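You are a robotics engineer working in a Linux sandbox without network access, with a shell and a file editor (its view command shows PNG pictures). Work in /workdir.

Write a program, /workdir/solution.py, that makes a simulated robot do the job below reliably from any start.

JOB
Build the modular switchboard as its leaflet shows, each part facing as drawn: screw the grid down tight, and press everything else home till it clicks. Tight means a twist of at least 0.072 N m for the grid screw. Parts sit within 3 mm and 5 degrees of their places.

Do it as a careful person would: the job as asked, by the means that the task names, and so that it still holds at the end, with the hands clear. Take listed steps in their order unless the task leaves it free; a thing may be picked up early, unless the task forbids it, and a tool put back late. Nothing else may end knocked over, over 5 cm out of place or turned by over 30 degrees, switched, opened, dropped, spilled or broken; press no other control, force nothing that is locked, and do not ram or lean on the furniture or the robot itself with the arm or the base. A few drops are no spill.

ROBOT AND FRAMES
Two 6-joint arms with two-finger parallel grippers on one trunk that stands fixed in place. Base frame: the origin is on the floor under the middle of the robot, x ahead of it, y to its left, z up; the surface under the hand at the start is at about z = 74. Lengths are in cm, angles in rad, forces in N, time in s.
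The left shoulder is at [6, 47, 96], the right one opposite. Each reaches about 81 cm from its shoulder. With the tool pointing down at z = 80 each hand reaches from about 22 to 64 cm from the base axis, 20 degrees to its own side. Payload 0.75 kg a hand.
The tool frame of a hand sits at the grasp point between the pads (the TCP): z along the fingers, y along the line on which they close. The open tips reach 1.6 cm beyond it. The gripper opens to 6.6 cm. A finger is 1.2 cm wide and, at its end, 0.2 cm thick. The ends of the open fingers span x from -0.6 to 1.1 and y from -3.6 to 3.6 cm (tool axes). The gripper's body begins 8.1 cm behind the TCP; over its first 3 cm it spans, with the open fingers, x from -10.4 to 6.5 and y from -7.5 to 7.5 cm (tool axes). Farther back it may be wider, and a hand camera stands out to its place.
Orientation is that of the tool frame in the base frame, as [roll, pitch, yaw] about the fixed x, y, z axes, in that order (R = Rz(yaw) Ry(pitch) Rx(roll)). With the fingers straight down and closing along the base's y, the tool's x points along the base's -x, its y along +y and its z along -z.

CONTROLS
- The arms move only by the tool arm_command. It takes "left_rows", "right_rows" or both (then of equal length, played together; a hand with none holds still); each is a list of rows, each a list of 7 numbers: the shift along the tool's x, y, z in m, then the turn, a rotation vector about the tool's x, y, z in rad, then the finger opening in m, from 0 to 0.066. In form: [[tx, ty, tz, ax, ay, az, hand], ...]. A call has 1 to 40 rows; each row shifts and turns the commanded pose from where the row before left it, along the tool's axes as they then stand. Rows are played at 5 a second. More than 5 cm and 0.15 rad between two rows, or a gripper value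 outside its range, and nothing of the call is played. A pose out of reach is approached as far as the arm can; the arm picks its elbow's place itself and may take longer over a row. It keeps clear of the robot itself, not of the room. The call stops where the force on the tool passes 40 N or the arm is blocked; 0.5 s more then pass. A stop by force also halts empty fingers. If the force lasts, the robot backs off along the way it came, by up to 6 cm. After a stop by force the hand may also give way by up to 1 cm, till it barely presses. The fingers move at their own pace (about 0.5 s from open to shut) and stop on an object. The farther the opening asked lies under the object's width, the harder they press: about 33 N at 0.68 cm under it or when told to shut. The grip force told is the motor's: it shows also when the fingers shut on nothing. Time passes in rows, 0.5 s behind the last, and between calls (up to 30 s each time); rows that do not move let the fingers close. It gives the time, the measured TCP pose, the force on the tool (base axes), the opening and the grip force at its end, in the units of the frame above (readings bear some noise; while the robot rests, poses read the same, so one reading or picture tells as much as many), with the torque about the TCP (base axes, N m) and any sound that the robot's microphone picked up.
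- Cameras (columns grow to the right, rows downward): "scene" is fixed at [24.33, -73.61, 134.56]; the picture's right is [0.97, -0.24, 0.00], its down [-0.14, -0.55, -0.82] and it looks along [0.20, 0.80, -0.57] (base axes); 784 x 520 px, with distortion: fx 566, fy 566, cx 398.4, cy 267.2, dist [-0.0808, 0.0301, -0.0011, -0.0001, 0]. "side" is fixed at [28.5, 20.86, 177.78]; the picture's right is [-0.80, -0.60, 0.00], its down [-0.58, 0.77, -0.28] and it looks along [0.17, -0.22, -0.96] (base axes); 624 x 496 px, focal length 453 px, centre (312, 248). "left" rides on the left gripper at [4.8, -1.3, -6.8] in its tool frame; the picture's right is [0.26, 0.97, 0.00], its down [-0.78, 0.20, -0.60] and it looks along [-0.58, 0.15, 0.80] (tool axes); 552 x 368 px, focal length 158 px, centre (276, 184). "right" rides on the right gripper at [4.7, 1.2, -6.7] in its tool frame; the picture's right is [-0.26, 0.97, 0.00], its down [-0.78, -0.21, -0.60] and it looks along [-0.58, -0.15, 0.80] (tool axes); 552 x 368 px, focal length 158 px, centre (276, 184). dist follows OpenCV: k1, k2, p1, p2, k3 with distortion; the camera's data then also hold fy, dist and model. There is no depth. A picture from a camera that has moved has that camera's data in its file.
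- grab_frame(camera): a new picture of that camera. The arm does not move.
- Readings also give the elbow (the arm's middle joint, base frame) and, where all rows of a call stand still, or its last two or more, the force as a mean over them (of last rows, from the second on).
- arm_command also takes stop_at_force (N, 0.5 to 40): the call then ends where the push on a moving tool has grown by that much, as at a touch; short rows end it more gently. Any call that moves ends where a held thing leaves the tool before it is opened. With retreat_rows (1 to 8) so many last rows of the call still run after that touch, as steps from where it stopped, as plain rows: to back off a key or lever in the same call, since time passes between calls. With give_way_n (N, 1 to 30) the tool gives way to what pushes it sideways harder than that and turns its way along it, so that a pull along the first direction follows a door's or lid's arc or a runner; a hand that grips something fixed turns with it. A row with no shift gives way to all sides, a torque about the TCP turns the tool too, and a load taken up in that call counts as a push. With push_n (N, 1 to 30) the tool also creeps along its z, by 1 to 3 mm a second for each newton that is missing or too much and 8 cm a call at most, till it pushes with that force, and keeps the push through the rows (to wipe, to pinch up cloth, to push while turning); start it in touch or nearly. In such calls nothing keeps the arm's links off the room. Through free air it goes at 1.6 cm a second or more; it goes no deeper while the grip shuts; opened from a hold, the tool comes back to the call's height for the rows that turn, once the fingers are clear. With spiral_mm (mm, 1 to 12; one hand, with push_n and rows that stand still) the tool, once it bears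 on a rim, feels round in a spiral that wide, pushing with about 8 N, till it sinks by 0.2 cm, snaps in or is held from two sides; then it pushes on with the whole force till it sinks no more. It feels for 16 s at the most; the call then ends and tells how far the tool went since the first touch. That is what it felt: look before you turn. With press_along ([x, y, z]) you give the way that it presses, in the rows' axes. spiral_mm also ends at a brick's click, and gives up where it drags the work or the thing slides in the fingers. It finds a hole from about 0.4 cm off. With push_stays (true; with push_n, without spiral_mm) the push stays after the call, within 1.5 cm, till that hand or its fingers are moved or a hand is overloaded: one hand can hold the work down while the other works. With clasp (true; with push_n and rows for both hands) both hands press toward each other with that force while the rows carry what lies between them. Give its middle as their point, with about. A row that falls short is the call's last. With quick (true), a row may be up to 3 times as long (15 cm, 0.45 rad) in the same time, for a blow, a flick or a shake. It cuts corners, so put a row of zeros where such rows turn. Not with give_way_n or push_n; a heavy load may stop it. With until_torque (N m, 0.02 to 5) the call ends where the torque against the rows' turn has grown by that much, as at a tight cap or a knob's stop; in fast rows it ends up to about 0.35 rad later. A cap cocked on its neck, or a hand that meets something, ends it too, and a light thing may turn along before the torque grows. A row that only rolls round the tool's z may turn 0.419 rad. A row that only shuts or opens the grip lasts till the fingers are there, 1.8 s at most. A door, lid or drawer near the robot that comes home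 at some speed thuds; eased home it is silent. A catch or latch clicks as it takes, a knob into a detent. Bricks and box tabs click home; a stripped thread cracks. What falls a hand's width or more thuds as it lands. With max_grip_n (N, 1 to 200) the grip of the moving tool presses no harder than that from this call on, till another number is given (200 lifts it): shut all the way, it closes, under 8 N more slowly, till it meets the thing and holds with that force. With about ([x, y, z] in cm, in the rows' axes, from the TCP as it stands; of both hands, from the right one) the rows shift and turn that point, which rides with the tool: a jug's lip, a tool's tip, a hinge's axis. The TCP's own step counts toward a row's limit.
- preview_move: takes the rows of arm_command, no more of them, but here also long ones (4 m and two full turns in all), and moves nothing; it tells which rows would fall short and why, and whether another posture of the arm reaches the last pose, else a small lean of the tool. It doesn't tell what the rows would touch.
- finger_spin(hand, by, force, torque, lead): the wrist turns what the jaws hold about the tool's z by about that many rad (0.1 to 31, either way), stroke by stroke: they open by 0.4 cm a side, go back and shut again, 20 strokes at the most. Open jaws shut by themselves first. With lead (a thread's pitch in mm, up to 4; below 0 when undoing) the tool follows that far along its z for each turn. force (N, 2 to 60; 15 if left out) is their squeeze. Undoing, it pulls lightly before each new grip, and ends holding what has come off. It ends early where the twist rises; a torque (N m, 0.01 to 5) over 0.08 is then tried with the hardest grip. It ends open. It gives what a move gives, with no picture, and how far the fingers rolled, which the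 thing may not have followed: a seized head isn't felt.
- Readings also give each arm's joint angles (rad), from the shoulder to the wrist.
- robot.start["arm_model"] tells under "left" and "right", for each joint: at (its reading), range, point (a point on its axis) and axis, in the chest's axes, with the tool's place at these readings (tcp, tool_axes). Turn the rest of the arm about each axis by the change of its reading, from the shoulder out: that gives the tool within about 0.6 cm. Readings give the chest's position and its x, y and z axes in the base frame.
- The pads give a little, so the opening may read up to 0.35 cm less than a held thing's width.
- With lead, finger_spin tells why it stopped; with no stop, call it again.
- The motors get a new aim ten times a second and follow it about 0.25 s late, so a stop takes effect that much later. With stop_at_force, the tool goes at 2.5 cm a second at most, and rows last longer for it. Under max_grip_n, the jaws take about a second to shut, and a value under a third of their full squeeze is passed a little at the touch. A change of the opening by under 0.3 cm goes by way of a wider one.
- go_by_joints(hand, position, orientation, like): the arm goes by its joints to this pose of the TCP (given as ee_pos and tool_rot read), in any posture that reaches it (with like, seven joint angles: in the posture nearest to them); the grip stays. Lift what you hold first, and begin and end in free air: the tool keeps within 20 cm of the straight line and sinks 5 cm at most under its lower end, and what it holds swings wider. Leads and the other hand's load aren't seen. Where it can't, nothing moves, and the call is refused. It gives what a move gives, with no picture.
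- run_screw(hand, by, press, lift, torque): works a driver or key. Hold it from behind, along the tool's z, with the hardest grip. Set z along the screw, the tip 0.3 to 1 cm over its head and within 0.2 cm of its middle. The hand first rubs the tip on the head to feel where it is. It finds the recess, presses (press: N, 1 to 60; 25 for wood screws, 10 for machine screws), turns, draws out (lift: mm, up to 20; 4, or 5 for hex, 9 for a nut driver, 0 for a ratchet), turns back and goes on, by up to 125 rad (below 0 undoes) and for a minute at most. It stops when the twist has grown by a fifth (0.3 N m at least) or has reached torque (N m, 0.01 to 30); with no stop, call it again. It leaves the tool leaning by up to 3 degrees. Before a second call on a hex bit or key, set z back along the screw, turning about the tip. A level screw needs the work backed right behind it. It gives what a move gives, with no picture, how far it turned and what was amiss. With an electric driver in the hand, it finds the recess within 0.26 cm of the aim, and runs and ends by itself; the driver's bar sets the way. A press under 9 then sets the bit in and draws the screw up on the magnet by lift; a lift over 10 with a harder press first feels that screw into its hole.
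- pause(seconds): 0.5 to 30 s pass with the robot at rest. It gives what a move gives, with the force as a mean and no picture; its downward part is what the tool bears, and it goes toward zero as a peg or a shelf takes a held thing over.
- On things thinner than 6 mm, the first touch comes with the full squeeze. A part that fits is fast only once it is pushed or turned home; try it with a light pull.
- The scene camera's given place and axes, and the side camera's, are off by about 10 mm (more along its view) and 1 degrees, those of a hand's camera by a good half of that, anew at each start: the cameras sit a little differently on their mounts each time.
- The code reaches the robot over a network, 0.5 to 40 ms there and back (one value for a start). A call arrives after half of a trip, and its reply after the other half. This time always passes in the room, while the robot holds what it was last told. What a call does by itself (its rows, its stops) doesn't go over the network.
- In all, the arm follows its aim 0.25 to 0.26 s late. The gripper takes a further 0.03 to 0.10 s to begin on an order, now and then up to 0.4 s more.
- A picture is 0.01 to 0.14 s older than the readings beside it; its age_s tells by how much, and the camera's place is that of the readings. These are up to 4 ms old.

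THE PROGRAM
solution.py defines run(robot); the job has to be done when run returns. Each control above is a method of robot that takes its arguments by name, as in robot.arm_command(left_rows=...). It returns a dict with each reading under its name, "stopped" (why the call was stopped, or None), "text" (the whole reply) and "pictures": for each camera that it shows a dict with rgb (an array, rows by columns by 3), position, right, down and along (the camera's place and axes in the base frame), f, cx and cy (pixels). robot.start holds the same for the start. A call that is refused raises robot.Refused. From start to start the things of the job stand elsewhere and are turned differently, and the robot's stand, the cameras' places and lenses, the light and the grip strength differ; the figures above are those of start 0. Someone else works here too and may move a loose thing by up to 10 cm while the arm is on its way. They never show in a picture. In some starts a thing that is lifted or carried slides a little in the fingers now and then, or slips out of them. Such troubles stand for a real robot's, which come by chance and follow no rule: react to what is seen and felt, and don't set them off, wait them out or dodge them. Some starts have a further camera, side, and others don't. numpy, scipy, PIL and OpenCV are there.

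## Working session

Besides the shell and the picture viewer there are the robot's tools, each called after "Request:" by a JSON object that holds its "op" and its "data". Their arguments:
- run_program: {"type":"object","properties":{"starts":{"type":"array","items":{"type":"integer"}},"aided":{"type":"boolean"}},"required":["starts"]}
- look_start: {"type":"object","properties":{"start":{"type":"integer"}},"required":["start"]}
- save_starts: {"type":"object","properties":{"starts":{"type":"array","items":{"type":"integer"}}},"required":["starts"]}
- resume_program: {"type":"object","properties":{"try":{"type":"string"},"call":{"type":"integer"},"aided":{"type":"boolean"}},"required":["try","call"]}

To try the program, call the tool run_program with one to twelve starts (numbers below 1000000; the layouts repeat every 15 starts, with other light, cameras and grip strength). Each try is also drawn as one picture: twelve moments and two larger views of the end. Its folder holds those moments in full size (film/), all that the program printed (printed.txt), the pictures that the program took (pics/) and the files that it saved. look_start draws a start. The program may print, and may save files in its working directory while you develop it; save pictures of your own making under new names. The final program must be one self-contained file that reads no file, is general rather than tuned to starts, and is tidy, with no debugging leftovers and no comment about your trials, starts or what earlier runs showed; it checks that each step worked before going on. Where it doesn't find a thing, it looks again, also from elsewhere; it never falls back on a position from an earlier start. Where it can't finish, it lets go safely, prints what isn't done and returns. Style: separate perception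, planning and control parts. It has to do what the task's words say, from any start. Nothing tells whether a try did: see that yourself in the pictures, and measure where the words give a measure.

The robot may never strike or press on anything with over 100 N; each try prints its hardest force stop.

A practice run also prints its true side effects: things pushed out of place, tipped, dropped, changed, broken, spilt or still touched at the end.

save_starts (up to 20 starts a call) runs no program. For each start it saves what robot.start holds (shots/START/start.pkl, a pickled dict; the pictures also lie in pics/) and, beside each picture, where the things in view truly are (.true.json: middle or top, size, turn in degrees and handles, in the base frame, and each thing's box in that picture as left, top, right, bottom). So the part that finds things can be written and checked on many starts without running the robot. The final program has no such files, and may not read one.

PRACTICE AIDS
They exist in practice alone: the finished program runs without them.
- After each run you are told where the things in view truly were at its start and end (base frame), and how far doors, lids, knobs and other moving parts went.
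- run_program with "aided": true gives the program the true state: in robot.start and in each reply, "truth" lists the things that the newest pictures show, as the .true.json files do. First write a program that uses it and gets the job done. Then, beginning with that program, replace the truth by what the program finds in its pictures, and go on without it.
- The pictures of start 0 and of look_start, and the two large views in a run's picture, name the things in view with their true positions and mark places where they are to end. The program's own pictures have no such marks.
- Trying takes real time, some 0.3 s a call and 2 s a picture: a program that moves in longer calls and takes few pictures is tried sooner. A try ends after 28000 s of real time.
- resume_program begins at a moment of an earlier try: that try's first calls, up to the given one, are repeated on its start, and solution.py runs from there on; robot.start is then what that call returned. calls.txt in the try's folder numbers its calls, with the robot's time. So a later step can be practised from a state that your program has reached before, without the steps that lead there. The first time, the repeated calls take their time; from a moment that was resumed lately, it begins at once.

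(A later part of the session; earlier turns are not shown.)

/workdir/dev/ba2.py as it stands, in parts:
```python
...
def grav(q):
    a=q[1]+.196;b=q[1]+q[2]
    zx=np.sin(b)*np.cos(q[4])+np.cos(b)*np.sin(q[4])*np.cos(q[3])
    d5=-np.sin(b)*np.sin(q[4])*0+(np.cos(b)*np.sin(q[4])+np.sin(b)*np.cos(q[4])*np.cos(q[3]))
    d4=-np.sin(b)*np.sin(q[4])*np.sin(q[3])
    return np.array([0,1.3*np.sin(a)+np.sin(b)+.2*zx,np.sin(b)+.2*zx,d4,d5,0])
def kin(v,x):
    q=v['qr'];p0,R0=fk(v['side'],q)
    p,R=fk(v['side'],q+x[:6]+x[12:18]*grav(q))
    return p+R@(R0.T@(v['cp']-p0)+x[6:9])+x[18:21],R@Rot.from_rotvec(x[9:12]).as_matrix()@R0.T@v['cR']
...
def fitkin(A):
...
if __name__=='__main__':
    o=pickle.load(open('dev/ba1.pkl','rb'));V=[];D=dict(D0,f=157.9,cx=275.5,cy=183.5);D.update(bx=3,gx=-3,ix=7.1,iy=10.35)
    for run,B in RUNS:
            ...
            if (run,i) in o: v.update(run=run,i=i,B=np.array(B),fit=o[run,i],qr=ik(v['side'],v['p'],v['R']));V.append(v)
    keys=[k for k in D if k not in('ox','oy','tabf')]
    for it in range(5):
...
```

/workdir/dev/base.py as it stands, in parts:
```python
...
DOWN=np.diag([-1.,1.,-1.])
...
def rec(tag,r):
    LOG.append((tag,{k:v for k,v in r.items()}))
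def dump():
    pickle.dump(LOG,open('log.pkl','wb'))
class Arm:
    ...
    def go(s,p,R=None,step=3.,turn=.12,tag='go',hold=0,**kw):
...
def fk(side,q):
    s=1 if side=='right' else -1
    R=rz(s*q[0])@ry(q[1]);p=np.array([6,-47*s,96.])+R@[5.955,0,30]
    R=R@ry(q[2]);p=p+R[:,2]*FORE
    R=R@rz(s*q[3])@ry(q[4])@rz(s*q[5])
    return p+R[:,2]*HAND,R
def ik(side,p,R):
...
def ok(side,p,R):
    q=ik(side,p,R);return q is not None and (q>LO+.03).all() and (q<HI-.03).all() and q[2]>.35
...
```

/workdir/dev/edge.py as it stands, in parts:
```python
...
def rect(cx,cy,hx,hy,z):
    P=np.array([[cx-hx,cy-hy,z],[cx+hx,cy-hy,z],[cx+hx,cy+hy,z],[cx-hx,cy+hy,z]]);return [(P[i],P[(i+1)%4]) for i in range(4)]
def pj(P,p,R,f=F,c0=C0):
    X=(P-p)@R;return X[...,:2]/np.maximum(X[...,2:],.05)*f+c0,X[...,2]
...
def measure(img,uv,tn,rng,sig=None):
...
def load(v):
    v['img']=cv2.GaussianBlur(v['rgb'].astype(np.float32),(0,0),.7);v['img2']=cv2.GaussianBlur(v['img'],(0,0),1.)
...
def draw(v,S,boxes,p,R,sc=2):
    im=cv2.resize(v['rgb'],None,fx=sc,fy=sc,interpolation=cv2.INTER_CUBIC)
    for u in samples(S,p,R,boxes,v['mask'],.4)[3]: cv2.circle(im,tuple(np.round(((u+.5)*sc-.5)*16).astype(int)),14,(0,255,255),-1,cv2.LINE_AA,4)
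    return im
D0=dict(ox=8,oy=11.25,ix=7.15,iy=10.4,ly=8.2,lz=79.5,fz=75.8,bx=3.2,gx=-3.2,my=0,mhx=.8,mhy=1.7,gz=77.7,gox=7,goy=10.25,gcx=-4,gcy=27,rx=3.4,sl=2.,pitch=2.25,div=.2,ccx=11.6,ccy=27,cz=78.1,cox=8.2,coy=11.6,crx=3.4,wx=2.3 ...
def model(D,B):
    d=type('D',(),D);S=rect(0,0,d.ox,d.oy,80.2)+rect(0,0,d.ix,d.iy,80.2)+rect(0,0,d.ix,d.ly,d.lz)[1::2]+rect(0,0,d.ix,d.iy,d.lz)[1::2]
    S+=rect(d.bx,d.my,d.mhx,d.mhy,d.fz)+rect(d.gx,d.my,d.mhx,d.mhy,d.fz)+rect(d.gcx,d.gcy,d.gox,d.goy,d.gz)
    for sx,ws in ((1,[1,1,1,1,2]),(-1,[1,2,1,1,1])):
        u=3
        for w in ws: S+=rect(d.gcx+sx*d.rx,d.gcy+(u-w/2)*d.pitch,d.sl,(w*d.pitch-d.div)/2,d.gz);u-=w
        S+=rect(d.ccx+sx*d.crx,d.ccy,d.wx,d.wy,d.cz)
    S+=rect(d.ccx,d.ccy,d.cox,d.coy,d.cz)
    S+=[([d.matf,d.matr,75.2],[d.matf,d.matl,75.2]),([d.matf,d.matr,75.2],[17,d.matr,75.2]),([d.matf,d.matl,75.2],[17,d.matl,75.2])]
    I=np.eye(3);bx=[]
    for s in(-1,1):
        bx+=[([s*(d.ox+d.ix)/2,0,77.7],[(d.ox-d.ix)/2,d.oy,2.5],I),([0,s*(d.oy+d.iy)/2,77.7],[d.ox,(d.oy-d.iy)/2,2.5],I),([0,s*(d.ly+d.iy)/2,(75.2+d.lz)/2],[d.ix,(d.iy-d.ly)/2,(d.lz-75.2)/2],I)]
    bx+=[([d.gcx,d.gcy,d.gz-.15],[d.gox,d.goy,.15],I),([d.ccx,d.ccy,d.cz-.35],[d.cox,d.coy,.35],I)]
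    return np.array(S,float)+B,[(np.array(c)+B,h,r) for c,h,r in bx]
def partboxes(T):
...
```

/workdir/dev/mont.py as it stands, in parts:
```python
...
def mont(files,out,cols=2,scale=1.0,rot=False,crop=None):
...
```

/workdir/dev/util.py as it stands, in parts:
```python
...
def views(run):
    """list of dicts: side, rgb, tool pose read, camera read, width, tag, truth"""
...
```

```bash
cd /workdir; cat >> dev/edge.py <<'EOF'
def ortho(rgb,p,R,c,half,z,ppc=20,mask=None):
    xs=c[0]+half[0]-(np.arange(int(2*half[0]*ppc))+.5)/ppc;ys=c[1]+half[1]-(np.arange(int(2*half[1]*ppc))+.5)/ppc
    P=np.stack([*np.meshgrid(xs,ys,indexing='ij'),np.full((len(xs),len(ys)),z)],-1)
    uv=pj(P,p,R)[0].astype(np.float32)
    return cv2.remap(rgb,uv[...,0],uv[...,1],cv2.INTER_CUBIC)
EOF
python3 -c "
from dev.edge import *
from dev.mont import mont
D,V=pickle.load(open('dev/ba2.pkl','rb'))
ims=[]
A=[v for v in V if v['side']=='left' and v['run']!='005_start0']
def cover(v):
    P=v['B']+[[0,9,79.5],[0,-9,79.5],[6,9,80],[-6,9,80],[6,-9,80],[-6,-9,80]];uv,z=pj(P,v['fit']['p'],v['fit']['R']);ok=(uv>0).all(1)&(uv<[551,367]).all(1)
    ok[ok]=~v['mask'][uv[ok,1].astype(int),uv[ok,0].astype(int)];return ok.sum()-.2*np.linalg.norm(v['fit']['p']-v['B']-[0,0,80])
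A.sort(key=lambda v:-cover(v))
for v in A[:2]:
  print(v['run'],v['i'],v['fit']['p']-v['B'])
  for z in (79.4,75.85):
    im=ortho(v['rgb'],v['fit']['p'],v['fit']['R'],v['B'],(10,13),z,30)
    for k in range(26): cv2.line(im,(k*30,295),(k*30,305 if k!=13 else 330),(0,255,255),1)
    for k in range(20): cv2.line(im,(385,k*30),(395,k*30),(0,255,255),1)
    ims.append(im)
mont(ims,'v/m.png')"
```

```text
005_start1 23 [ 1.79  8.44 92.49]
005_start5 20 [ 2.52  9.67 93.28]
```

View /workdir/v/m.png

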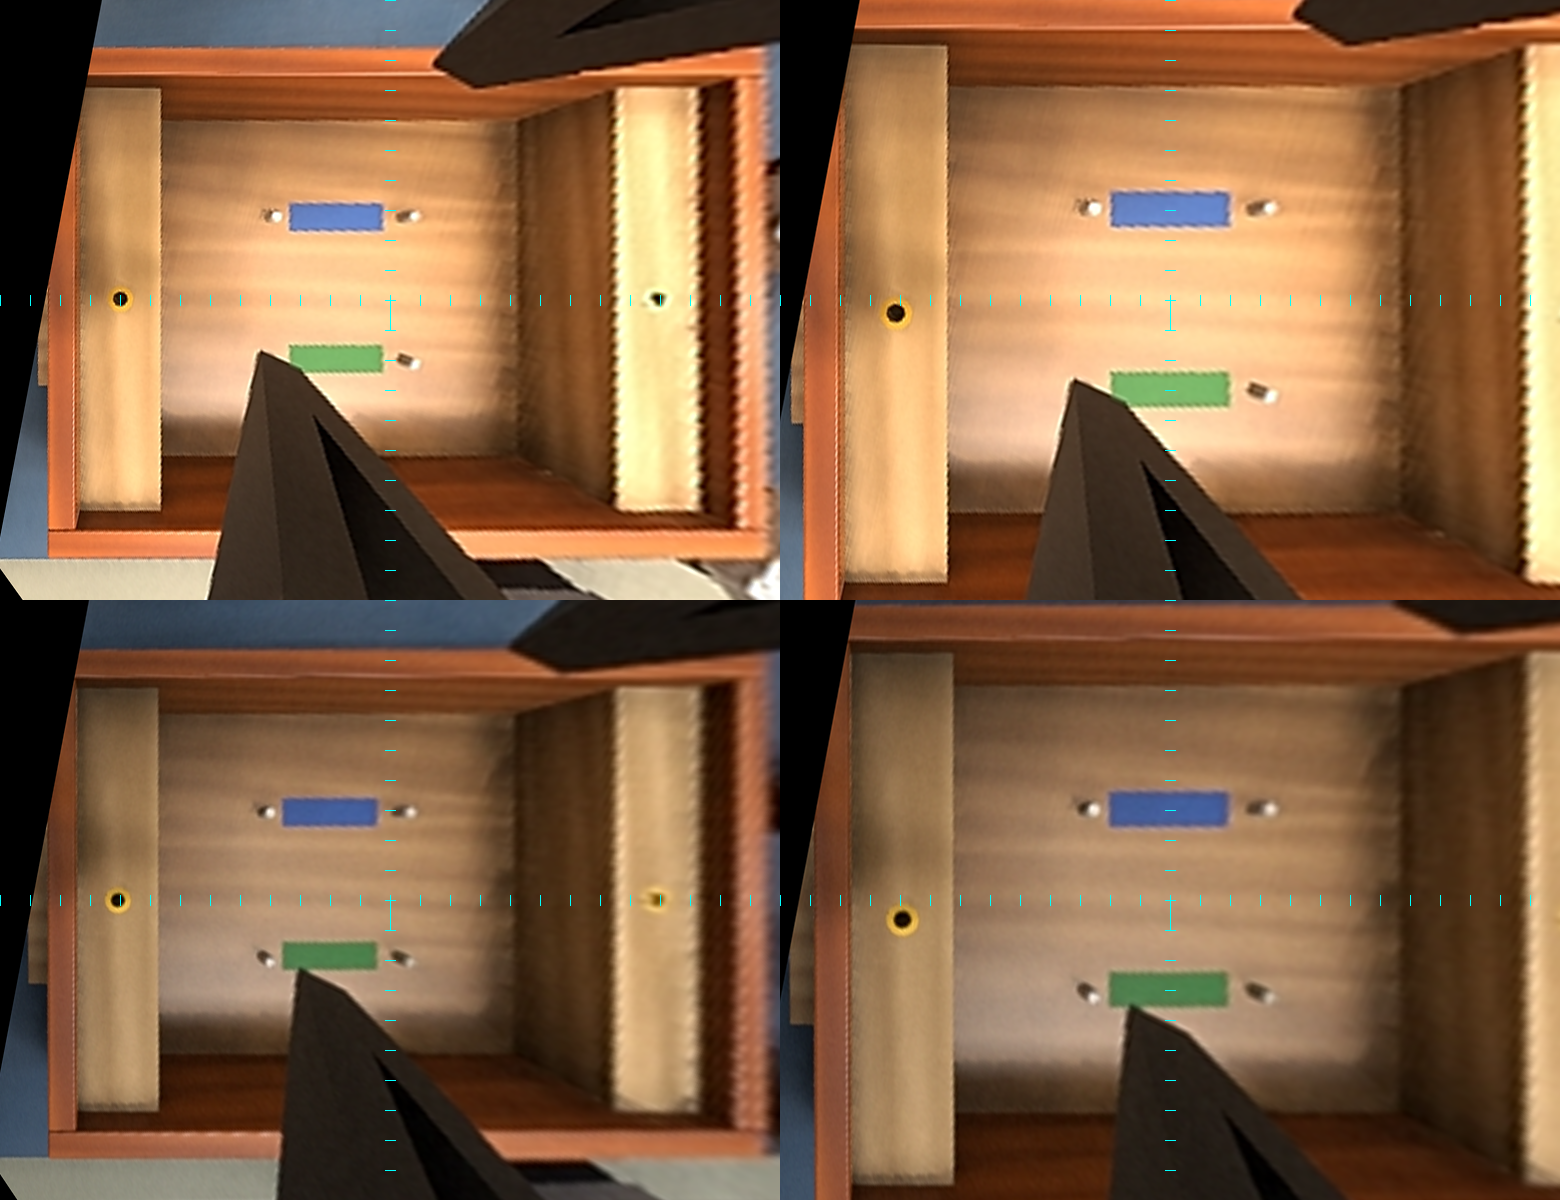

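```bash
cd /workdir; python3 -c "
from dev.edge import *
from dev.ba2 import *
from dev.mont import mont
D,V=pickle.load(open('dev/ba2.pkl','rb'))
out=[]
for z in (75.2,77.0):
  ims=[]
  for s in ('left','right'):
    A=[v for v in V if v['run']=='005_start1' and v['side']==s];x=fitkin(A)
    for v in A:
        p,R=kin(v,x)
        a=np.dstack([v['rgb'],255*(~v['mask'])]).astype(np.uint8)
        im=ortho(a,p,R,v['B']+[5,-2,0],(25,50),z,16).astype(np.float32)
        xs=v['B'][0]+30-np.arange(800)/16;ys=v['B'][1]+48-np.arange(1600)/16
        d=np.hypot(xs[:,None]-p[0],ys[None]-p[1])/(p[2]-z)+100*(im[...,3]<250)
        if not ims: ims=[im[...,:3],d]
        else: m=d<ims[1];ims[0][m]=im[m,:3];ims[1][m]=d[m]
  im=np.ascontiguousarray(ims[0].astype(np.uint8))
  for y in range(-50,50,5): cv2.putText(im,str(y),((48-y)*16-8,790),0,.4,(255,255,0));cv2.line(im,((48-y)*16,760),((48-y)*16,778),(255,255,0))
  for x in range(-20,30,5):
    cv2.putText(im,str(x),(22,(30-x)*16+4),0,.4,(255,255,0));cv2.line(im,(0,(30-x)*16),(18,(30-x)*16),(255,255,0))
    for y in range(-50,50,5): cv2.circle(im,((48-y)*16,(30-x)*16),1,(255,255,0),-1)
  out.append(im);break
mont(out,'v/m.png',1)"
```

```text
(no output)
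```

View /workdir/v/m.png

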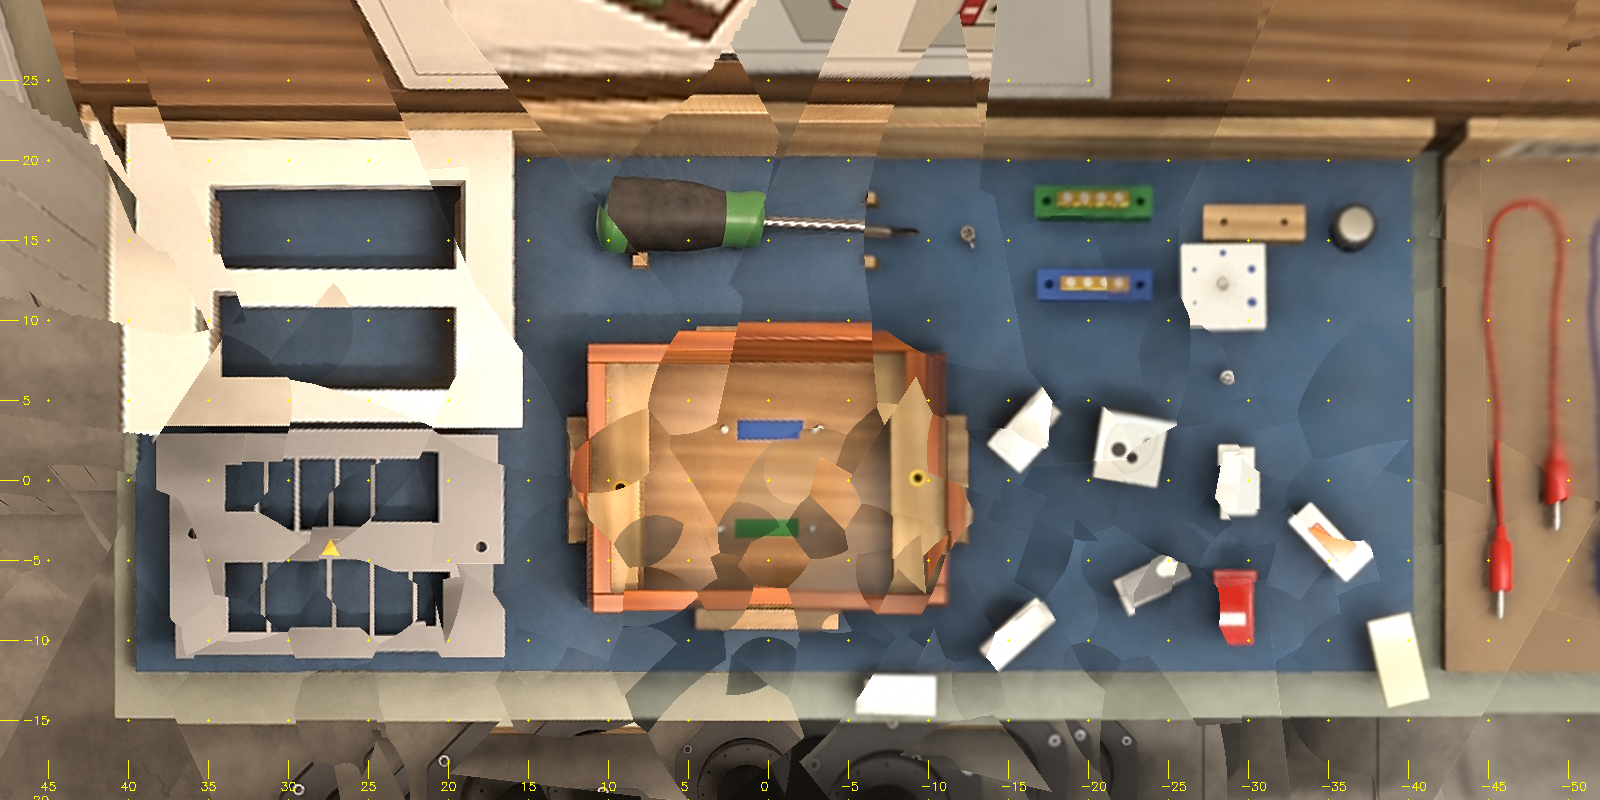

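```bash
cd /workdir; python3 - <<'EOF'
s=open('dev/edge.py').read()
s=s.replace("([d.matf,d.matl,75.2],[17,d.matl,75.2])]","([d.matf,d.matl,75.2],[17,d.matl,75.2]),([d.matb,d.matr,75.2],[d.matb,-10,75.2]),([d.tabf,-60,74],[d.tabf,40,74]),([-12,d.nb,75.2],[20,d.nb,75.2]),([d.matf,d.nb,75.2],[d.matf,-60,75.2])]+rect(d.hcx,d.hcy,d.hx,d.hy,d.hz)")
s=s.replace("    return np.array(S,float)+B,","    bx+=[([4,0,74.6],[16,39.9,.6],I)]\n    return np.array(S,float)+B,")
s=s.replace("tabf=-15.5)","tabf=-15.2,matb=20,nb=-42.3,hcx=16,hcy=-30,hx=1,hy=3,hz=76.)")
open('dev/edge.py','w').write(s)
s=open('dev/ba2.py').read()
s=s.replace("D.update(bx=3,gx=-3,ix=7.1,iy=10.35)","D.update(bx=3,gx=-3,ix=7.13,iy=10.38,ly=7.65,lz=79.2,fz=75.85,mhx=.6,mhy=2,gz=77.9,rx=3.35,crx=3.35,div=.25,matr=-40.3)").replace("('ox','oy','tabf')","('ox','oy')")
open('dev/ba2.py','w').write(s)
EOF
time python3 -m dev.ba2 | tail -13
```

```text
4 0.13025893231572638 {'ox': 8.0, 'oy': 11.25, 'ix': 7.13, 'iy': 10.38, 'ly': 7.21, 'lz': 79.32, 'fz': 75.86, 'bx': 3.02, 'gx': -3.0, 'my': 0.01, 'mhx': 0.58, 'mhy': 1.98, 'gz': 77.92, 'gox': 7.0, 'goy': 10.28, 'gcx': -4.0, 'gcy': 27.03, 'rx': 3.35, 'sl': 1.99, 'pitch': 2.25, 'div': 0.27, 'ccx': 11.61, 'ccy': 27.03, 'cz': 78.12, 'cox': 8.23, 'coy': 11.63, 'crx': 3.35, 'wx': 2.31, 'wy': 6.81, 'matf': -12.0, 'matl': 39.55, 'matr': -40.56, 'tabf': -15.18, 'matb': 20.19, 'nb': -42.6, 'hcx': 15.82, 'hcy': -29.84, 'hx': 1.02, 'hy': 2.76, 'hz': 76.34, 'f': 157.95, 'cx': 275.49, 'cy': 183.49}
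005_start0 left off [ 0.53  0.28 -0.42 -1.65 -1.02  0.8 ] cam [-0.25 -0.22  0.06] [-0.53  0.63 -0.  ] g [ 0.07 -0.09  0.14  0.1 ] [-0.62 -0.05  0.06]
   resid [0.02 0.02 0.04 0.06 0.05 0.05]
005_start0 right off [-0.27  1.04 -0.47  1.5  -0.21 -1.85] cam [ 0.63  0.62 -1.29] [ 0.1  -0.02 -0.09] g [-0.53  0.51  0.37  0.11] [-0.06 -0.27  0.14]
   resid [0.14 0.15 0.22 0.25 0.31 0.1 ]
005_start5 left off [ 0.85  0.47 -0.14 -2.66  0.07 -3.93] cam [0.57 0.15 0.22] [-0.17 -0.56  0.07] g [-0.2   0.03  0.34  0.01] [-0.07 -0.15  0.06]
   resid [0.02 0.02 0.03 0.16 0.1  0.04]
005_start5 right off [-1.03 -0.15  0.21  3.22 -0.99 -4.45] cam [-0.64 -0.18  0.02] [ 0.6  -0.3  -0.09] g [ 0.07 -0.19 -0.11 -0.05] [-0.43 -0.27  0.13]
   resid [0.04 0.04 0.07 0.1  0.09 0.06]
005_start1 left off [ 0.18  0.15  0.33 -0.34 -1.41  0.03] cam [-0.25  0.    0.05] [ 0.27 -0.11  0.  ] g [-0.18 -0.08  0.31 -0.22] [-0.32  0.04  0.13]
   resid [0.04 0.04 0.05 0.15 0.12 0.09]
005_start1 right off [ 0.06  0.38 -0.28 -0.31  0.93 -0.34] cam [ 0.22 -0.5   0.03] [ 0.14 -0.36  0.01] g [-0.02 -0.24  0.04  0.08] [0.04 0.09 0.22]
   resid [0.04 0.04 0.04 0.1  0.12 0.06]
real	0m57.256s
user	1m4.707s
sys	0m0.501s
```

```bash
cd /workdir; sed -i 's/\[1::2\]/[0::2]/g' dev/edge.py; sed -i 's/matr=-40.3)/matr=-40.5,matb=20.15,nb=-42.5,hcx=15.8,hcy=-29.8,hy=2.76,hz=76.3,matl=39.5)/' dev/ba2.py; time python3 -m dev.ba2 | tail -13; cat > dev/k1.py <<'EOF'
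from dev.ba2 import *
D,V=pickle.load(open('dev/ba2.pkl','rb'))
for run,s in(('005_start5','left'),('005_start1','left')):
    A=[v for v in V if v['run']==run and v['side']==s];x=fitkin(A);rows=[]
    for v in A:
        p,R=kin(v,x);q=v['qr']+x[:6]+x[12:18]*grav(v['qr']);pt,Rt=fk(s,q)
        dR=v['fit']['R']@R.T;q2=ik(s,v['fit']['p']+dR@(pt-p+x[18:21])-x[18:21],dR@Rt)
        rows.append(np.r_[(q2-q)*1000,(v['qc']-v['qr'])*1000,grav(v['qr'])[3:5]*10])
    rows=np.array(rows);print(rows.std(0));print(np.corrcoef(rows.T)[:6,6:])
    print(np.sort(rows[:,3]).round(0));print(np.sort(rows[:,4]).round(0))
EOF
python3 -m dev.k1
```

```text
4 0.12119610198580383 {'ox': 8.0, 'oy': 11.25, 'ix': 7.13, 'iy': 10.37, 'ly': 7.64, 'lz': 79.34, 'fz': 75.86, 'bx': 3.02, 'gx': -3.0, 'my': 0.0, 'mhx': 0.58, 'mhy': 1.98, 'gz': 77.92, 'gox': 7.01, 'goy': 10.28, 'gcx': -4.0, 'gcy': 27.03, 'rx': 3.35, 'sl': 1.99, 'pitch': 2.25, 'div': 0.27, 'ccx': 11.61, 'ccy': 27.03, 'cz': 78.12, 'cox': 8.23, 'coy': 11.64, 'crx': 3.36, 'wx': 2.31, 'wy': 6.81, 'matf': -11.99, 'matl': 39.55, 'matr': -40.56, 'tabf': -15.18, 'matb': 20.18, 'nb': -42.59, 'hcx': 15.8, 'hcy': -30.05, 'hx': 1.02, 'hy': 2.51, 'hz': 76.36, 'f': 157.96, 'cx': 275.49, 'cy': 183.51}
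005_start0 left off [ 0.52  0.3  -0.41 -1.65 -1.03  0.79] cam [-0.25 -0.22  0.06] [-0.53  0.63 -0.  ] g [ 0.07 -0.11  0.14  0.1 ] [-0.63 -0.05  0.08]
   resid [0.02 0.02 0.04 0.09 0.06 0.04]
005_start0 right off [-0.34  1.27 -0.67  1.4  -0.21 -1.92] cam [ 0.67  0.64 -1.35] [ 0.07  0.06 -0.08] g [-0.57  0.54 -0.02  0.05] [-0.17 -0.28  0.2 ]
   resid [0.06 0.05 0.14 0.15 0.16 0.07]
005_start5 left off [ 0.86  0.46 -0.11 -2.67  0.07 -3.92] cam [0.57 0.15 0.22] [-0.17 -0.56  0.07] g [-0.19 -0.01  0.34  0.02] [-0.07 -0.15  0.06]
   resid [0.02 0.02 0.03 0.17 0.1  0.04]
005_start5 right off [-1.05 -0.09  0.06  3.23 -0.97 -4.48] cam [-0.65 -0.18  0.06] [ 0.6  -0.29 -0.08] g [ 0.09 -0.15 -0.05  0.05] [-0.46 -0.3   0.19]
   resid [0.04 0.02 0.07 0.09 0.07 0.06]
005_start1 left off [ 0.18  0.13  0.36 -0.34 -1.42  0.03] cam [-0.25  0.    0.04] [ 0.27 -0.12  0.  ] g [-0.17 -0.11  0.31 -0.22] [-0.32  0.03  0.13]
   resid [0.04 0.04 0.05 0.15 0.12 0.09]
005_start1 right off [ 0.09  0.29 -0.25 -0.32  0.97 -0.31] cam [ 0.22 -0.5   0.04] [ 0.14 -0.36  0.02] g [ 0.   -0.26  0.07  0.07] [0.06 0.08 0.18]
   resid [0.04 0.04 0.05 0.09 0.1  0.05]
[ 1.54  1.34  2.32  4.23  2.09  3.55  3.44 10.85 10.99  9.31  8.95  8.38  1.29  1.68]
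[[ 0.01 -0.3   0.07 -0.72  0.02  0.65 -0.19 -0.05]
 [ 0.08 -0.1   0.21 -0.06 -0.17  0.02  0.17 -0.12]
 [-0.08  0.01 -0.33 -0.14  0.3   0.16 -0.38  0.11]
 [ 0.06  0.33  0.16  0.83 -0.2  -0.71  0.12  0.08]
 [ 0.17  0.05  0.32  0.25 -0.23 -0.28  0.4  -0.09]
 [-0.05 -0.33 -0.11 -0.73  0.15  0.66 -0.24 -0.08]]
[-11.  -7.  -7.  -6.  -6.  -5.  -5.  -5.  -4.  -4.  -4.  -3.  -3.  -2.  -2.  -1.  -1.  -1.  -1.  -0.  -0.  -0.   0.   0.   1.   1.   2.   2.   2.   2.   3.   3.   3.   3.   3.   4.   4.   4.   4.
   4.   5.   5.   7.   7.   9.]
[-6. -5. -4. -2. -2. -2. -2. -2. -1. -1. -1. -1. -1. -0. -0.  0.  0.  0.  1.  1.  1.  1.  1.  1.  1.  1.  1.  1.  1.  1.  1.  1.  1.  2.  2.  2.  2.  2.  2.  2.  3.  3.  3.  3.  5.]
[ 1.14  1.51  2.42  3.69  1.98  3.45  3.53 12.18 12.4   8.3   8.39  8.34  1.19  1.58]
[[-0.07  0.2   0.08 -0.31 -0.17  0.12 -0.27 -0.16]
 [-0.05  0.05 -0.12 -0.06  0.14 -0.09 -0.1  -0.39]
 [ 0.01 -0.31  0.21 -0.2  -0.22  0.13 -0.09  0.08]
 [ 0.09  0.17  0.17  0.31 -0.2  -0.13  0.17  0.62]
 [ 0.03  0.13 -0.1   0.02  0.06  0.01 -0.18  0.09]
 [-0.04 -0.3   0.02 -0.    0.07 -0.09 -0.3  -0.75]]
[-4. -4. -4. -3. -3. -3. -2. -2. -1. -1. -1. -1. -1. -0. -0. -0.  1.  1.  1.  1.  1.  2.  2.  2.  2.  2.  2.  3.  3.  3.  4.  4.  4.  4.  4.  4.  5.  5.  6.  6.  6.  7.  8. 11. 13.]
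[-5. -3. -3. -3. -2. -2. -1. -1. -1. -1. -1. -1. -1. -1. -1. -0. -0.  0.  0.  0.  0.  0.  0.  1.  1.  1.  1.  1.  1.  1.  1.  1.  2.  2.  2.  2.  2.  2.  2.  3.  3.  3.  3.  5.  5.]
real	1m4.760s
user	1m9.453s
sys	0m0.383s
```

```bash
cd /workdir; cat > dev/fing.py <<'EOF'
from dev.ba2 import *
from dev.mont import mont
D,V=pickle.load(open('dev/ba2.pkl','rb'))
cams=[]
for run,B in RUNS:
    W=views(run)
    for s in('left','right'):
        A=[v for v in V if v['run']==run and v['side']==s];x=fitkin(A)
        c=np.mean([v['R'].T@(v['cp']-v['p']) for v in A],0);R=Rot.from_matrix([v['R'].T@v['cR'] for v in A]).mean().as_matrix()
        print(run,s,c,c+x[6:9])
        cams.append(dict(c=c+x[6:9],R=Rot.from_rotvec(x[9:12]).as_matrix()@R,V=[v for v in W if v['tag']=='finger' and v['side']==s][:3]))
pickle.dump(cams,open('dev/fing.pkl','wb'))
ims=[]
for c in cams:
    for v in c['V'][::2]:
        for sg in(-1,1):
            # project onto the finger's inner plane
            zs=np.arange(-7,2.5,.03);xs=np.arange(4,-3,-.03)
            P=np.stack(np.broadcast_arrays(xs[:,None],sg*v['w']/2,zs[None]),-1);uv=pj(P,c['c'],c['R'])[0].astype(np.float32)
            im=cv2.remap((255*(v['rgb']/255.)**.5).astype(np.uint8),uv[...,0],uv[...,1],cv2.INTER_CUBIC)
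            for z in range(-6,3):
                for x in range(-2,4): cv2.circle(im,(int((z+7)/.03),int((4-x)/.03)),2 if x==0==z else 1,(0,255,255),-1)
            if v['w']>6: ims.append(im)
mont(ims,'v/m.png',4)
EOF
python3 -m dev.fing
```

```text
005_start0 left [ 4.75 -1.25 -6.84] [ 4.5  -1.48 -6.78]
005_start0 right [ 4.65  1.23 -6.56] [ 5.32  1.87 -7.92]
005_start5 left [ 4.74 -1.25 -6.84] [ 5.31 -1.1  -6.62]
005_start5 right [ 4.75  1.27 -6.69] [ 4.1   1.08 -6.63]
005_start1 left [ 4.74 -1.26 -6.83] [ 4.49 -1.26 -6.79]
005_start1 right [ 4.76  1.26 -6.71] [ 4.97  0.76 -6.67]
```

View /workdir/v/m.png

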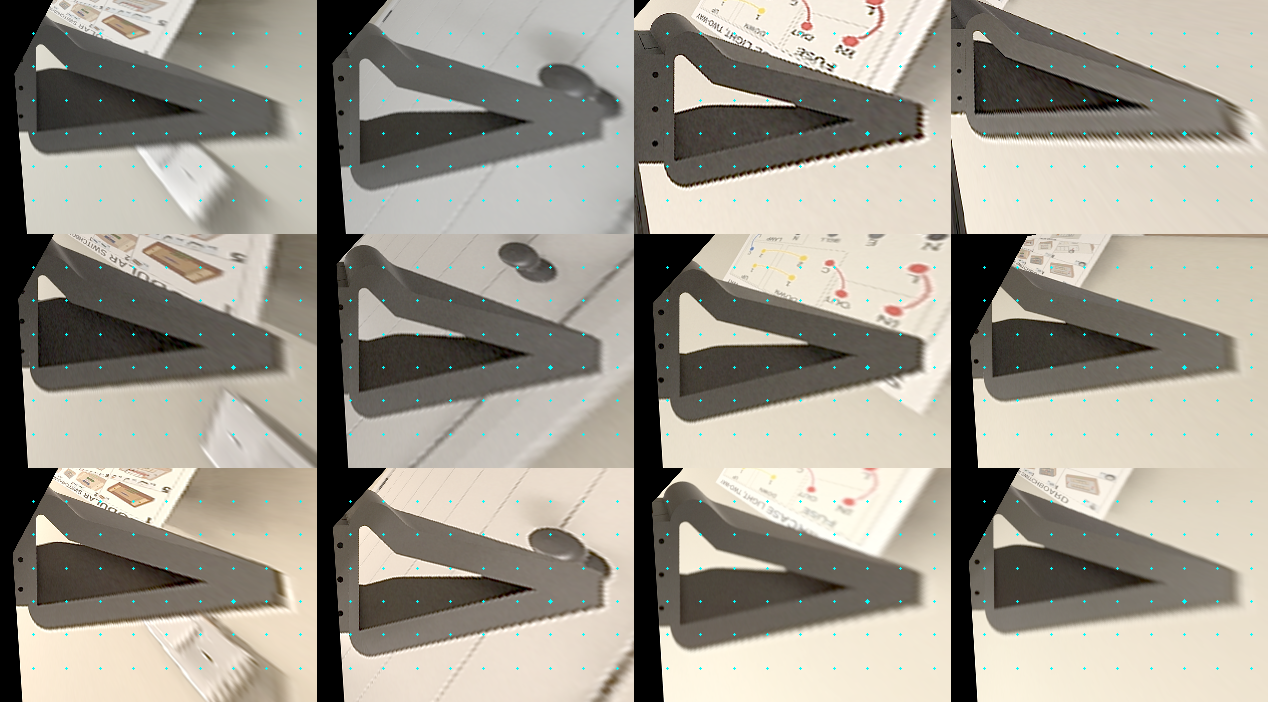

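```bash
cd /workdir; cat > dev/fing2.py <<'EOF'
from dev.edge import *
from dev.mont import mont
cams=pickle.load(open('dev/fing.pkl','rb'))
def segs(m,w):
    S=np.array([[[m[0],m[1],1.2],[m[2],m[3],-2]],[[.7,m[4],m[5]],[0.05,m[4],m[5]]],[[m[6],m[7],1.2],[m[8],m[9],-4.5]]])
    S[...,1]+=w/2;return np.r_[S,S*[1,-1,1]]
m=np.array([.95,.2,1.7,1.2,0,1.58,-.2,0,-1.2,.2]);X=np.zeros((6,6))
NP=[14,2,22]*2
idx=np.concatenate([[i]*n for i,n in enumerate(NP)]);tt=np.concatenate([(np.arange(n)+.5)/n for n in NP])[:,None]
def pts(m,w): S=segs(m,w);return S[idx,0]*(1-tt)+S[idx,1]*tt,S[idx,1]-S[idx,0]
def cam(i,X): return cams[i]['c']+X[i,:3],Rot.from_rotvec(X[i,3:]).as_matrix()@cams[i]['R']
for rng in (12,8,4,3,2):
    O=[]
    for i,c in enumerate(cams):
        for v in c['V']:
            load(v);P,d=pts(m,v['w']);uv=pj(P,*cam(i,X))[0];tn=pj(P+d*1e-3,*cam(i,X))[0]-uv;tn/=np.linalg.norm(tn,axis=1)[:,None]
            mm,nr,g=measure(v['img'],uv,tn,rng)
            vis=(idx%3==0)|(np.sign(P[:,1])*(P[:,1]-c['c'][1])>.9)
            O.append((i,v['w'],mm,nr,(g>25)&vis))
    def res(x):
        m=x[:10];X=x[10:].reshape(6,6)
        return np.concatenate([((mm-pj(pts(m,w)[0],*cam(i,X))[0])*nr).sum(1)[ok] for i,w,mm,nr,ok in O]+[(X/[.06,.06,.1,.002,.002,.002]).ravel()])
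    s=least_squares(res,np.r_[m,X.ravel()],loss='cauchy',f_scale=max(.5,rng/4));m=s.x[:10];X=s.x[10:].reshape(6,6)
    print(np.median(abs(s.fun)))
np.set_printoptions(precision=3);print(m);print(X*[1,1,1,57,57,57])
ims=[]
for i in (1,2,5):
  for v in cams[i]['V'][::2]:
    v['mask']=np.zeros((368,552),bool);ims.append(draw(v,segs(m,v['w']),[],*cam(i,X),1.5)[150:])
mont(ims,'v/m.png')
EOF
python3 -m dev.fing2
```

```text
0.08348459194228264
0.08092677940900075
0.06845724968150096
0.06548921990391543
0.06359643534530335
[ 0.905  0.371  1.553  1.774  0.006  1.627 -0.295  0.042 -2.329  0.602]
[[-0.003 -0.01   0.044 -0.007 -0.005 -0.173]
 [ 0.017 -0.018 -0.062  0.035  0.011 -0.329]
 [ 0.007 -0.008  0.093 -0.005  0.014 -0.073]
 [-0.016 -0.021 -0.037  0.11  -0.019 -0.213]
 [ 0.014  0.01   0.01  -0.054 -0.005  0.138]
 [-0.029  0.013 -0.007  0.019  0.005  0.088]]
```

```bash
cd /workdir; cat > dev/k2.py <<'EOF'
from dev.ba2 import *
for run,B in RUNS:
  L=pickle.load(open(f'runs/{run}/log.pkl','rb'))
  for s in('left','right'):
    rows=[];prev=None
    for tag,r in L:
        if 'qc' not in r: continue
        q=ik(s,r[s+'_ee_pos'],Rot.from_euler('xyz',r[s+'_tool_rot']).as_matrix())
        if abs(q-r['qc']).max()>.1: continue
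        if prev is not None: rows.append((q,r['qc'],q-prev))
        prev=q
    q,qc,dq=map(np.array,zip(*rows));G=np.array([grav(x) for x in q]);o=''
    for j in range(6):
        k=abs(dq[:,j])>.01;sg=np.sign(dq[k,j]);e=(q-qc)[k,j]*1000
        A=np.stack([sg*0+1,-sg]+([G[k,j],-sg*abs(G[k,j])] if j in(1,) else [G[k,j]] if j in(3,4) else []),1);x=np.linalg.lstsq(A,e,rcond=None)[0]
        o+=f' j{j}{x.round(1)}±{np.std(e-A@x):.1f}'
    print(run[4:],s[0],o)
print(G.mean(0),G.std(0))
EOF
python3 -m dev.k2
```

```text
start0 l  j0[-2.5 -0.2]±2.5 j1[-12.3  13.   11.3   0.4]±4.5 j2[-6.2  5.3]±9.5 j3[12.4  0.  17.6]±5.8 j4[5.4 3.1 9.4]±6.5 j5[-7.2  0.8]±5.3
start0 r  j0[-0.5  0.3]±2.5 j1[-21.1  13.2  17.5   1.1]±4.7 j2[-8.2  6.7]±9.8 j3[4.  2.7 4.5]±4.4 j4[ 6.6  3.3 12.1]±6.2 j5[-0.8  2.2]±3.9
start5 l  j0[0.6 2.2]±3.6 j1[-12.    5.2  11.9   5.6]±5.1 j2[-2.2  6.9]±8.5 j3[10.3  2.9 -9. ]±8.3 j4[ 0.7  4.7 -5.2]±7.4 j5[-6.9  0.5]±7.4
start5 r  j0[-0.2  0.5]±3.3 j1[-15.2   4.6  15.5   5.8]±4.3 j2[-6.5  7.1]±8.6 j3[5.  3.1 2.4]±4.9 j4[ 2.1  4.2 -2.9]±6.1 j5[-0.6  2.6]±4.4
start1 l  j0[-3.2  1.6]±3.9 j1[-12.5   0.7  12.    8.9]±5.3 j2[-0.7  6.3]±9.5 j3[  8.5   4.4 -27.4]±8.2 j4[1.5 4.9 1.8]±6.4 j5[-9.5 -0.5]±8.1
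start1 r  j0[1.  2.3]±2.8 j1[-21.9   4.2  17.9   5.7]±4.4 j2[-2.1  7.9]±7.8 j3[-2.5  4.6  1.1]±4.4 j4[5.9 4.4 6.7]±5.7 j5[1.6 2.9]±4.5
[ 0.    1.64  0.9   0.02 -0.    0.  ] [0.   0.31 0.07 0.18 0.18 0.  ]
```

```bash
cd /workdir; mkdir -p src; cat > src/a_geometry.py <<'EOF'
"""Builds the modular switchboard of the leaflet with two arms and their hand cameras.

Lengths are in cm, angles in rad, poses are 4 x 4 matrices. The work frame has its origin under the
middle of the wall box, on the mat, with x away from the robot, y to its left and z up.

The file has five parts: geometry, models, perception, planning and control.
"""
import itertools
from dataclasses import dataclass, field

import cv2
import numpy as np
from scipy.optimize import least_squares
from scipy.spatial.transform import Rotation

# ======================================================================================
# Geometry
# ======================================================================================

DEG = np.pi / 180
X, Y, Z = np.eye(3)


def shift(x=0.0, y=0.0, z=0.0):
    pose = np.eye(4)
    pose[:3, 3] = x, y, z
    return pose


def turn(rotation_vector):
    pose = np.eye(4)
    pose[:3, :3] = cv2.Rodrigues(np.asarray(rotation_vector, float))[0]
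    return pose


def inverse(pose):
    result = np.eye(4)
    result[:3, :3] = pose[:3, :3].T
    result[:3, 3] = -pose[:3, :3].T @ pose[:3, 3]
    return result


def apply(pose, points):
    return np.asarray(points, float) @ pose[:3, :3].T + pose[:3, 3]


def nudged(pose, step):
    """The pose shifted by step[:3] and turned about its own origin by step[3:], in outer axes."""
    result = turn(step[3:]) @ pose
    result[:3, 3] = pose[:3, 3] + step[:3]
    return result


def difference(pose, reference):
    """The step that nudges the reference into the pose."""
    rotation = Rotation.from_matrix(pose[:3, :3] @ reference[:3, :3].T)
    return np.r_[pose[:3, 3] - reference[:3, 3], rotation.as_rotvec()]


def length(vectors):
    return np.linalg.norm(vectors, axis=-1)


def unit(vectors):
    return vectors / np.maximum(length(vectors), 1e-9)[..., None]


def yaw_of(pose):
    return np.arctan2(pose[1, 0], pose[0, 0])


FINGERS_DOWN = turn(np.pi * Y)


class Linkage:
    """Kinematics of one arm as its motors read it: waist, shoulder, elbow and three wrist joints."""

    def __init__(self, start, side):
        model = start["arm_model"][side]
        points = np.array(model["point"])
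        self.sense = np.sign(model["axis"][0][2])
        self.shoulder = points[1] + start["chest position"]
        upper = points[3] - points[1]
        self.upper = length(upper)
        self.crank = np.arctan2(length(upper[:2]), upper[2]) - model["at"][1]
        self.fore = length(points[5] - points[3])
        self.hand = length(model["tcp"] - points[5])
        self.low, self.high = np.delete(model["range"], 2, axis=0).T
        self.span = self.upper + self.fore

    def pose(self, q):
        s = self.sense
        return (shift(*self.shoulder) @ turn(s * q[0] * Z) @ turn((q[1] + self.crank) * Y)
                @ shift(z=self.upper) @ turn((q[2] - self.crank) * Y) @ shift(z=self.fore)
                @ turn(s * q[3] * Z) @ turn(q[4] * Y) @ turn(s * q[5] * Z) @ shift(z=self.hand))

    def wrist(self, pose):
        """The wrist's middle as seen from the shoulder."""
        return pose[:3, 3] - pose[:3, 2] * self.hand - self.shoulder

    def joints(self, pose):
        wrist = self.wrist(pose)
        heading = np.arctan2(wrist[1], wrist[0])
        cosine = (wrist @ wrist - self.upper ** 2 - self.fore ** 2) / (2 * self.upper * self.fore)
        bend = np.arccos(np.clip(cosine, -1, 1))
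        lean = (np.arctan2(length(wrist[:2]), wrist[2])
                - np.arctan2(self.fore * np.sin(bend), self.upper + self.fore * np.cos(bend)))
        m = (turn(heading * Z) @ turn((lean + bend) * Y))[:3, :3].T @ pose[:3, :3]
        s = self.sense
        return np.array([s * heading, lean - self.crank, bend + self.crank, s * np.arctan2(m[1, 2], m[0, 2]),
                         np.arccos(np.clip(m[2, 2], -1, 1)), s * np.arctan2(m[2, 1], -m[2, 0])])

    def weight_levers(self, q):
        """How strongly the arm's weight turns each joint, in rough units."""
        upper, fore = q[1] + self.crank, q[1] + q[2]
        hand = np.sin(fore) * np.cos(q[4]) + np.cos(fore) * np.sin(q[4]) * np.cos(q[3])
        elbow = np.sin(fore) + 0.2 * hand
        return np.array([0, 1.3 * np.sin(upper) + elbow, elbow, -np.sin(fore) * np.sin(q[4]) * np.sin(q[3]),
                         np.cos(fore) * np.sin(q[4]) + np.sin(fore) * np.cos(q[4]) * np.cos(q[3]), 0])


EOF
cat > dev/exp_servo.py <<'EOF'
def run(robot):
    R=Arm(robot,'right');A=R
    rec('start',robot.start)
    rng=np.random.default_rng(0)
    for P in ([44,-5,88],[42,-25,85]):
        P=np.array(P,float)
        A.go(P+[0,0,5],DOWN)
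        for k in range(6):
            A.go(P+[0,0,2],step=1,tag='a')
            if k%2: A.go(P,step=.25,tag='b')
            else:
                for z in (1.5,1,.5,0): A.go(P+[0,0,z],step=.5,tag='c')
            A.go(P+[0,0,5],step=2,tag='up')
        A.go(P,step=1)
        for k in range(10): A.go(A.cp-[0,0,.002],tag='tiny')
        for k in range(10): A.go(A.cp-[0,0,.002],tag='tinyhold',hold=2)
        for k in range(10): A.go(A.cp-[0,0,.03],tag='small')
        for k in range(6): A.go(A.cp,tag='zero')
    dump()
EOF
cat dev/base.py dev/exp_servo.py > solution.py
```

```text
(no output)
```

Request:
{"op": "run_program", "data": {"starts": [6], "aided": true}}

```text
start 6: the program ran to its end; ended at 123 s after 130 calls; force stops 0; side effects: none; picture: runs/006_start6/film.png
truly, at the start (base frame, cm): grey module grid middle [36.2, 24.0, 77.6], turned -90.0 degrees; blue neutral bar middle [53.6, -17.1, 75.9], turned -177.0 degrees; green earth bar middle [57.2, -23.5, 75.9], turned -90.0 degrees; amber indicator module middle [31.3, -40.6, 76.9], turned -34.0 degrees; white rocker switch middle [33.7, -18.2, 76.9], turned 67.0 degrees; white rocker switch middle [40.0, -32.4, 76.9], turned -90.0 degrees; white rocker switch middle [29.9, -27.0, 76.9], turned 84.0 degrees; fan regulator middle [48.8, -39.3, 77.4], turned 155.0 degrees; red power switch middle [32.5, -32.4, 76.9], turned -90.0 degrees; socket module middle [49.0, -31.3, 76.9], turned 24.0 degrees; cream blank module middle [37.1, -26.5, 76.9], turned -30.0 degrees; white rocker switch middle [52.2, -22.0, 76.9], turned 146.0 degrees; grey bell push middle [46.1, -22.3, 76.9], turned -11.0 degrees; white cover plate middle [51.8, 24.0, 77.7], turned -90.0 degrees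; black regulator knob middle [55.7, -39.5, 75.9], turned 90.0 degrees; wooden wall box middle [40.2, -3.0, 77.7], turned -90.0 degrees
truly, at the end (base frame, cm): grey module grid middle [36.2, 24.0, 77.6], turned -90.0 degrees; blue neutral bar middle [53.6, -17.1, 75.9], turned -177.0 degrees; green earth bar middle [57.2, -23.5, 75.9], turned -90.0 degrees; grid screw middle [55.9, -31.7, 76.6], turned 90.0 degrees; amber indicator module middle [31.3, -40.6, 76.9], turned -34.0 degrees; white rocker switch middle [33.7, -18.2, 76.9], turned 67.0 degrees; white rocker switch middle [40.0, -32.4, 76.9], turned -90.0 degrees; white rocker switch middle [29.9, -27.0, 76.9], turned 84.0 degrees; fan regulator middle [48.8, -39.3, 77.4], turned 155.0 degrees; red power switch middle [32.5, -32.4, 76.9], turned -90.0 degrees; socket module middle [49.0, -31.3, 76.9], turned 24.0 degrees; cream blank module middle [37.1, -26.5, 76.9], turned -30.0 degrees; white rocker switch middle [52.2, -22.0, 76.9], turned 146.0 degrees; grey bell push middle [46.1, -22.3, 76.9], turned -11.0 degrees; white cover plate middle [51.8, 24.0, 77.7], turned -90.0 degrees; black regulator knob middle [55.7, -39.5, 75.9], turned 90.0 degrees
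```

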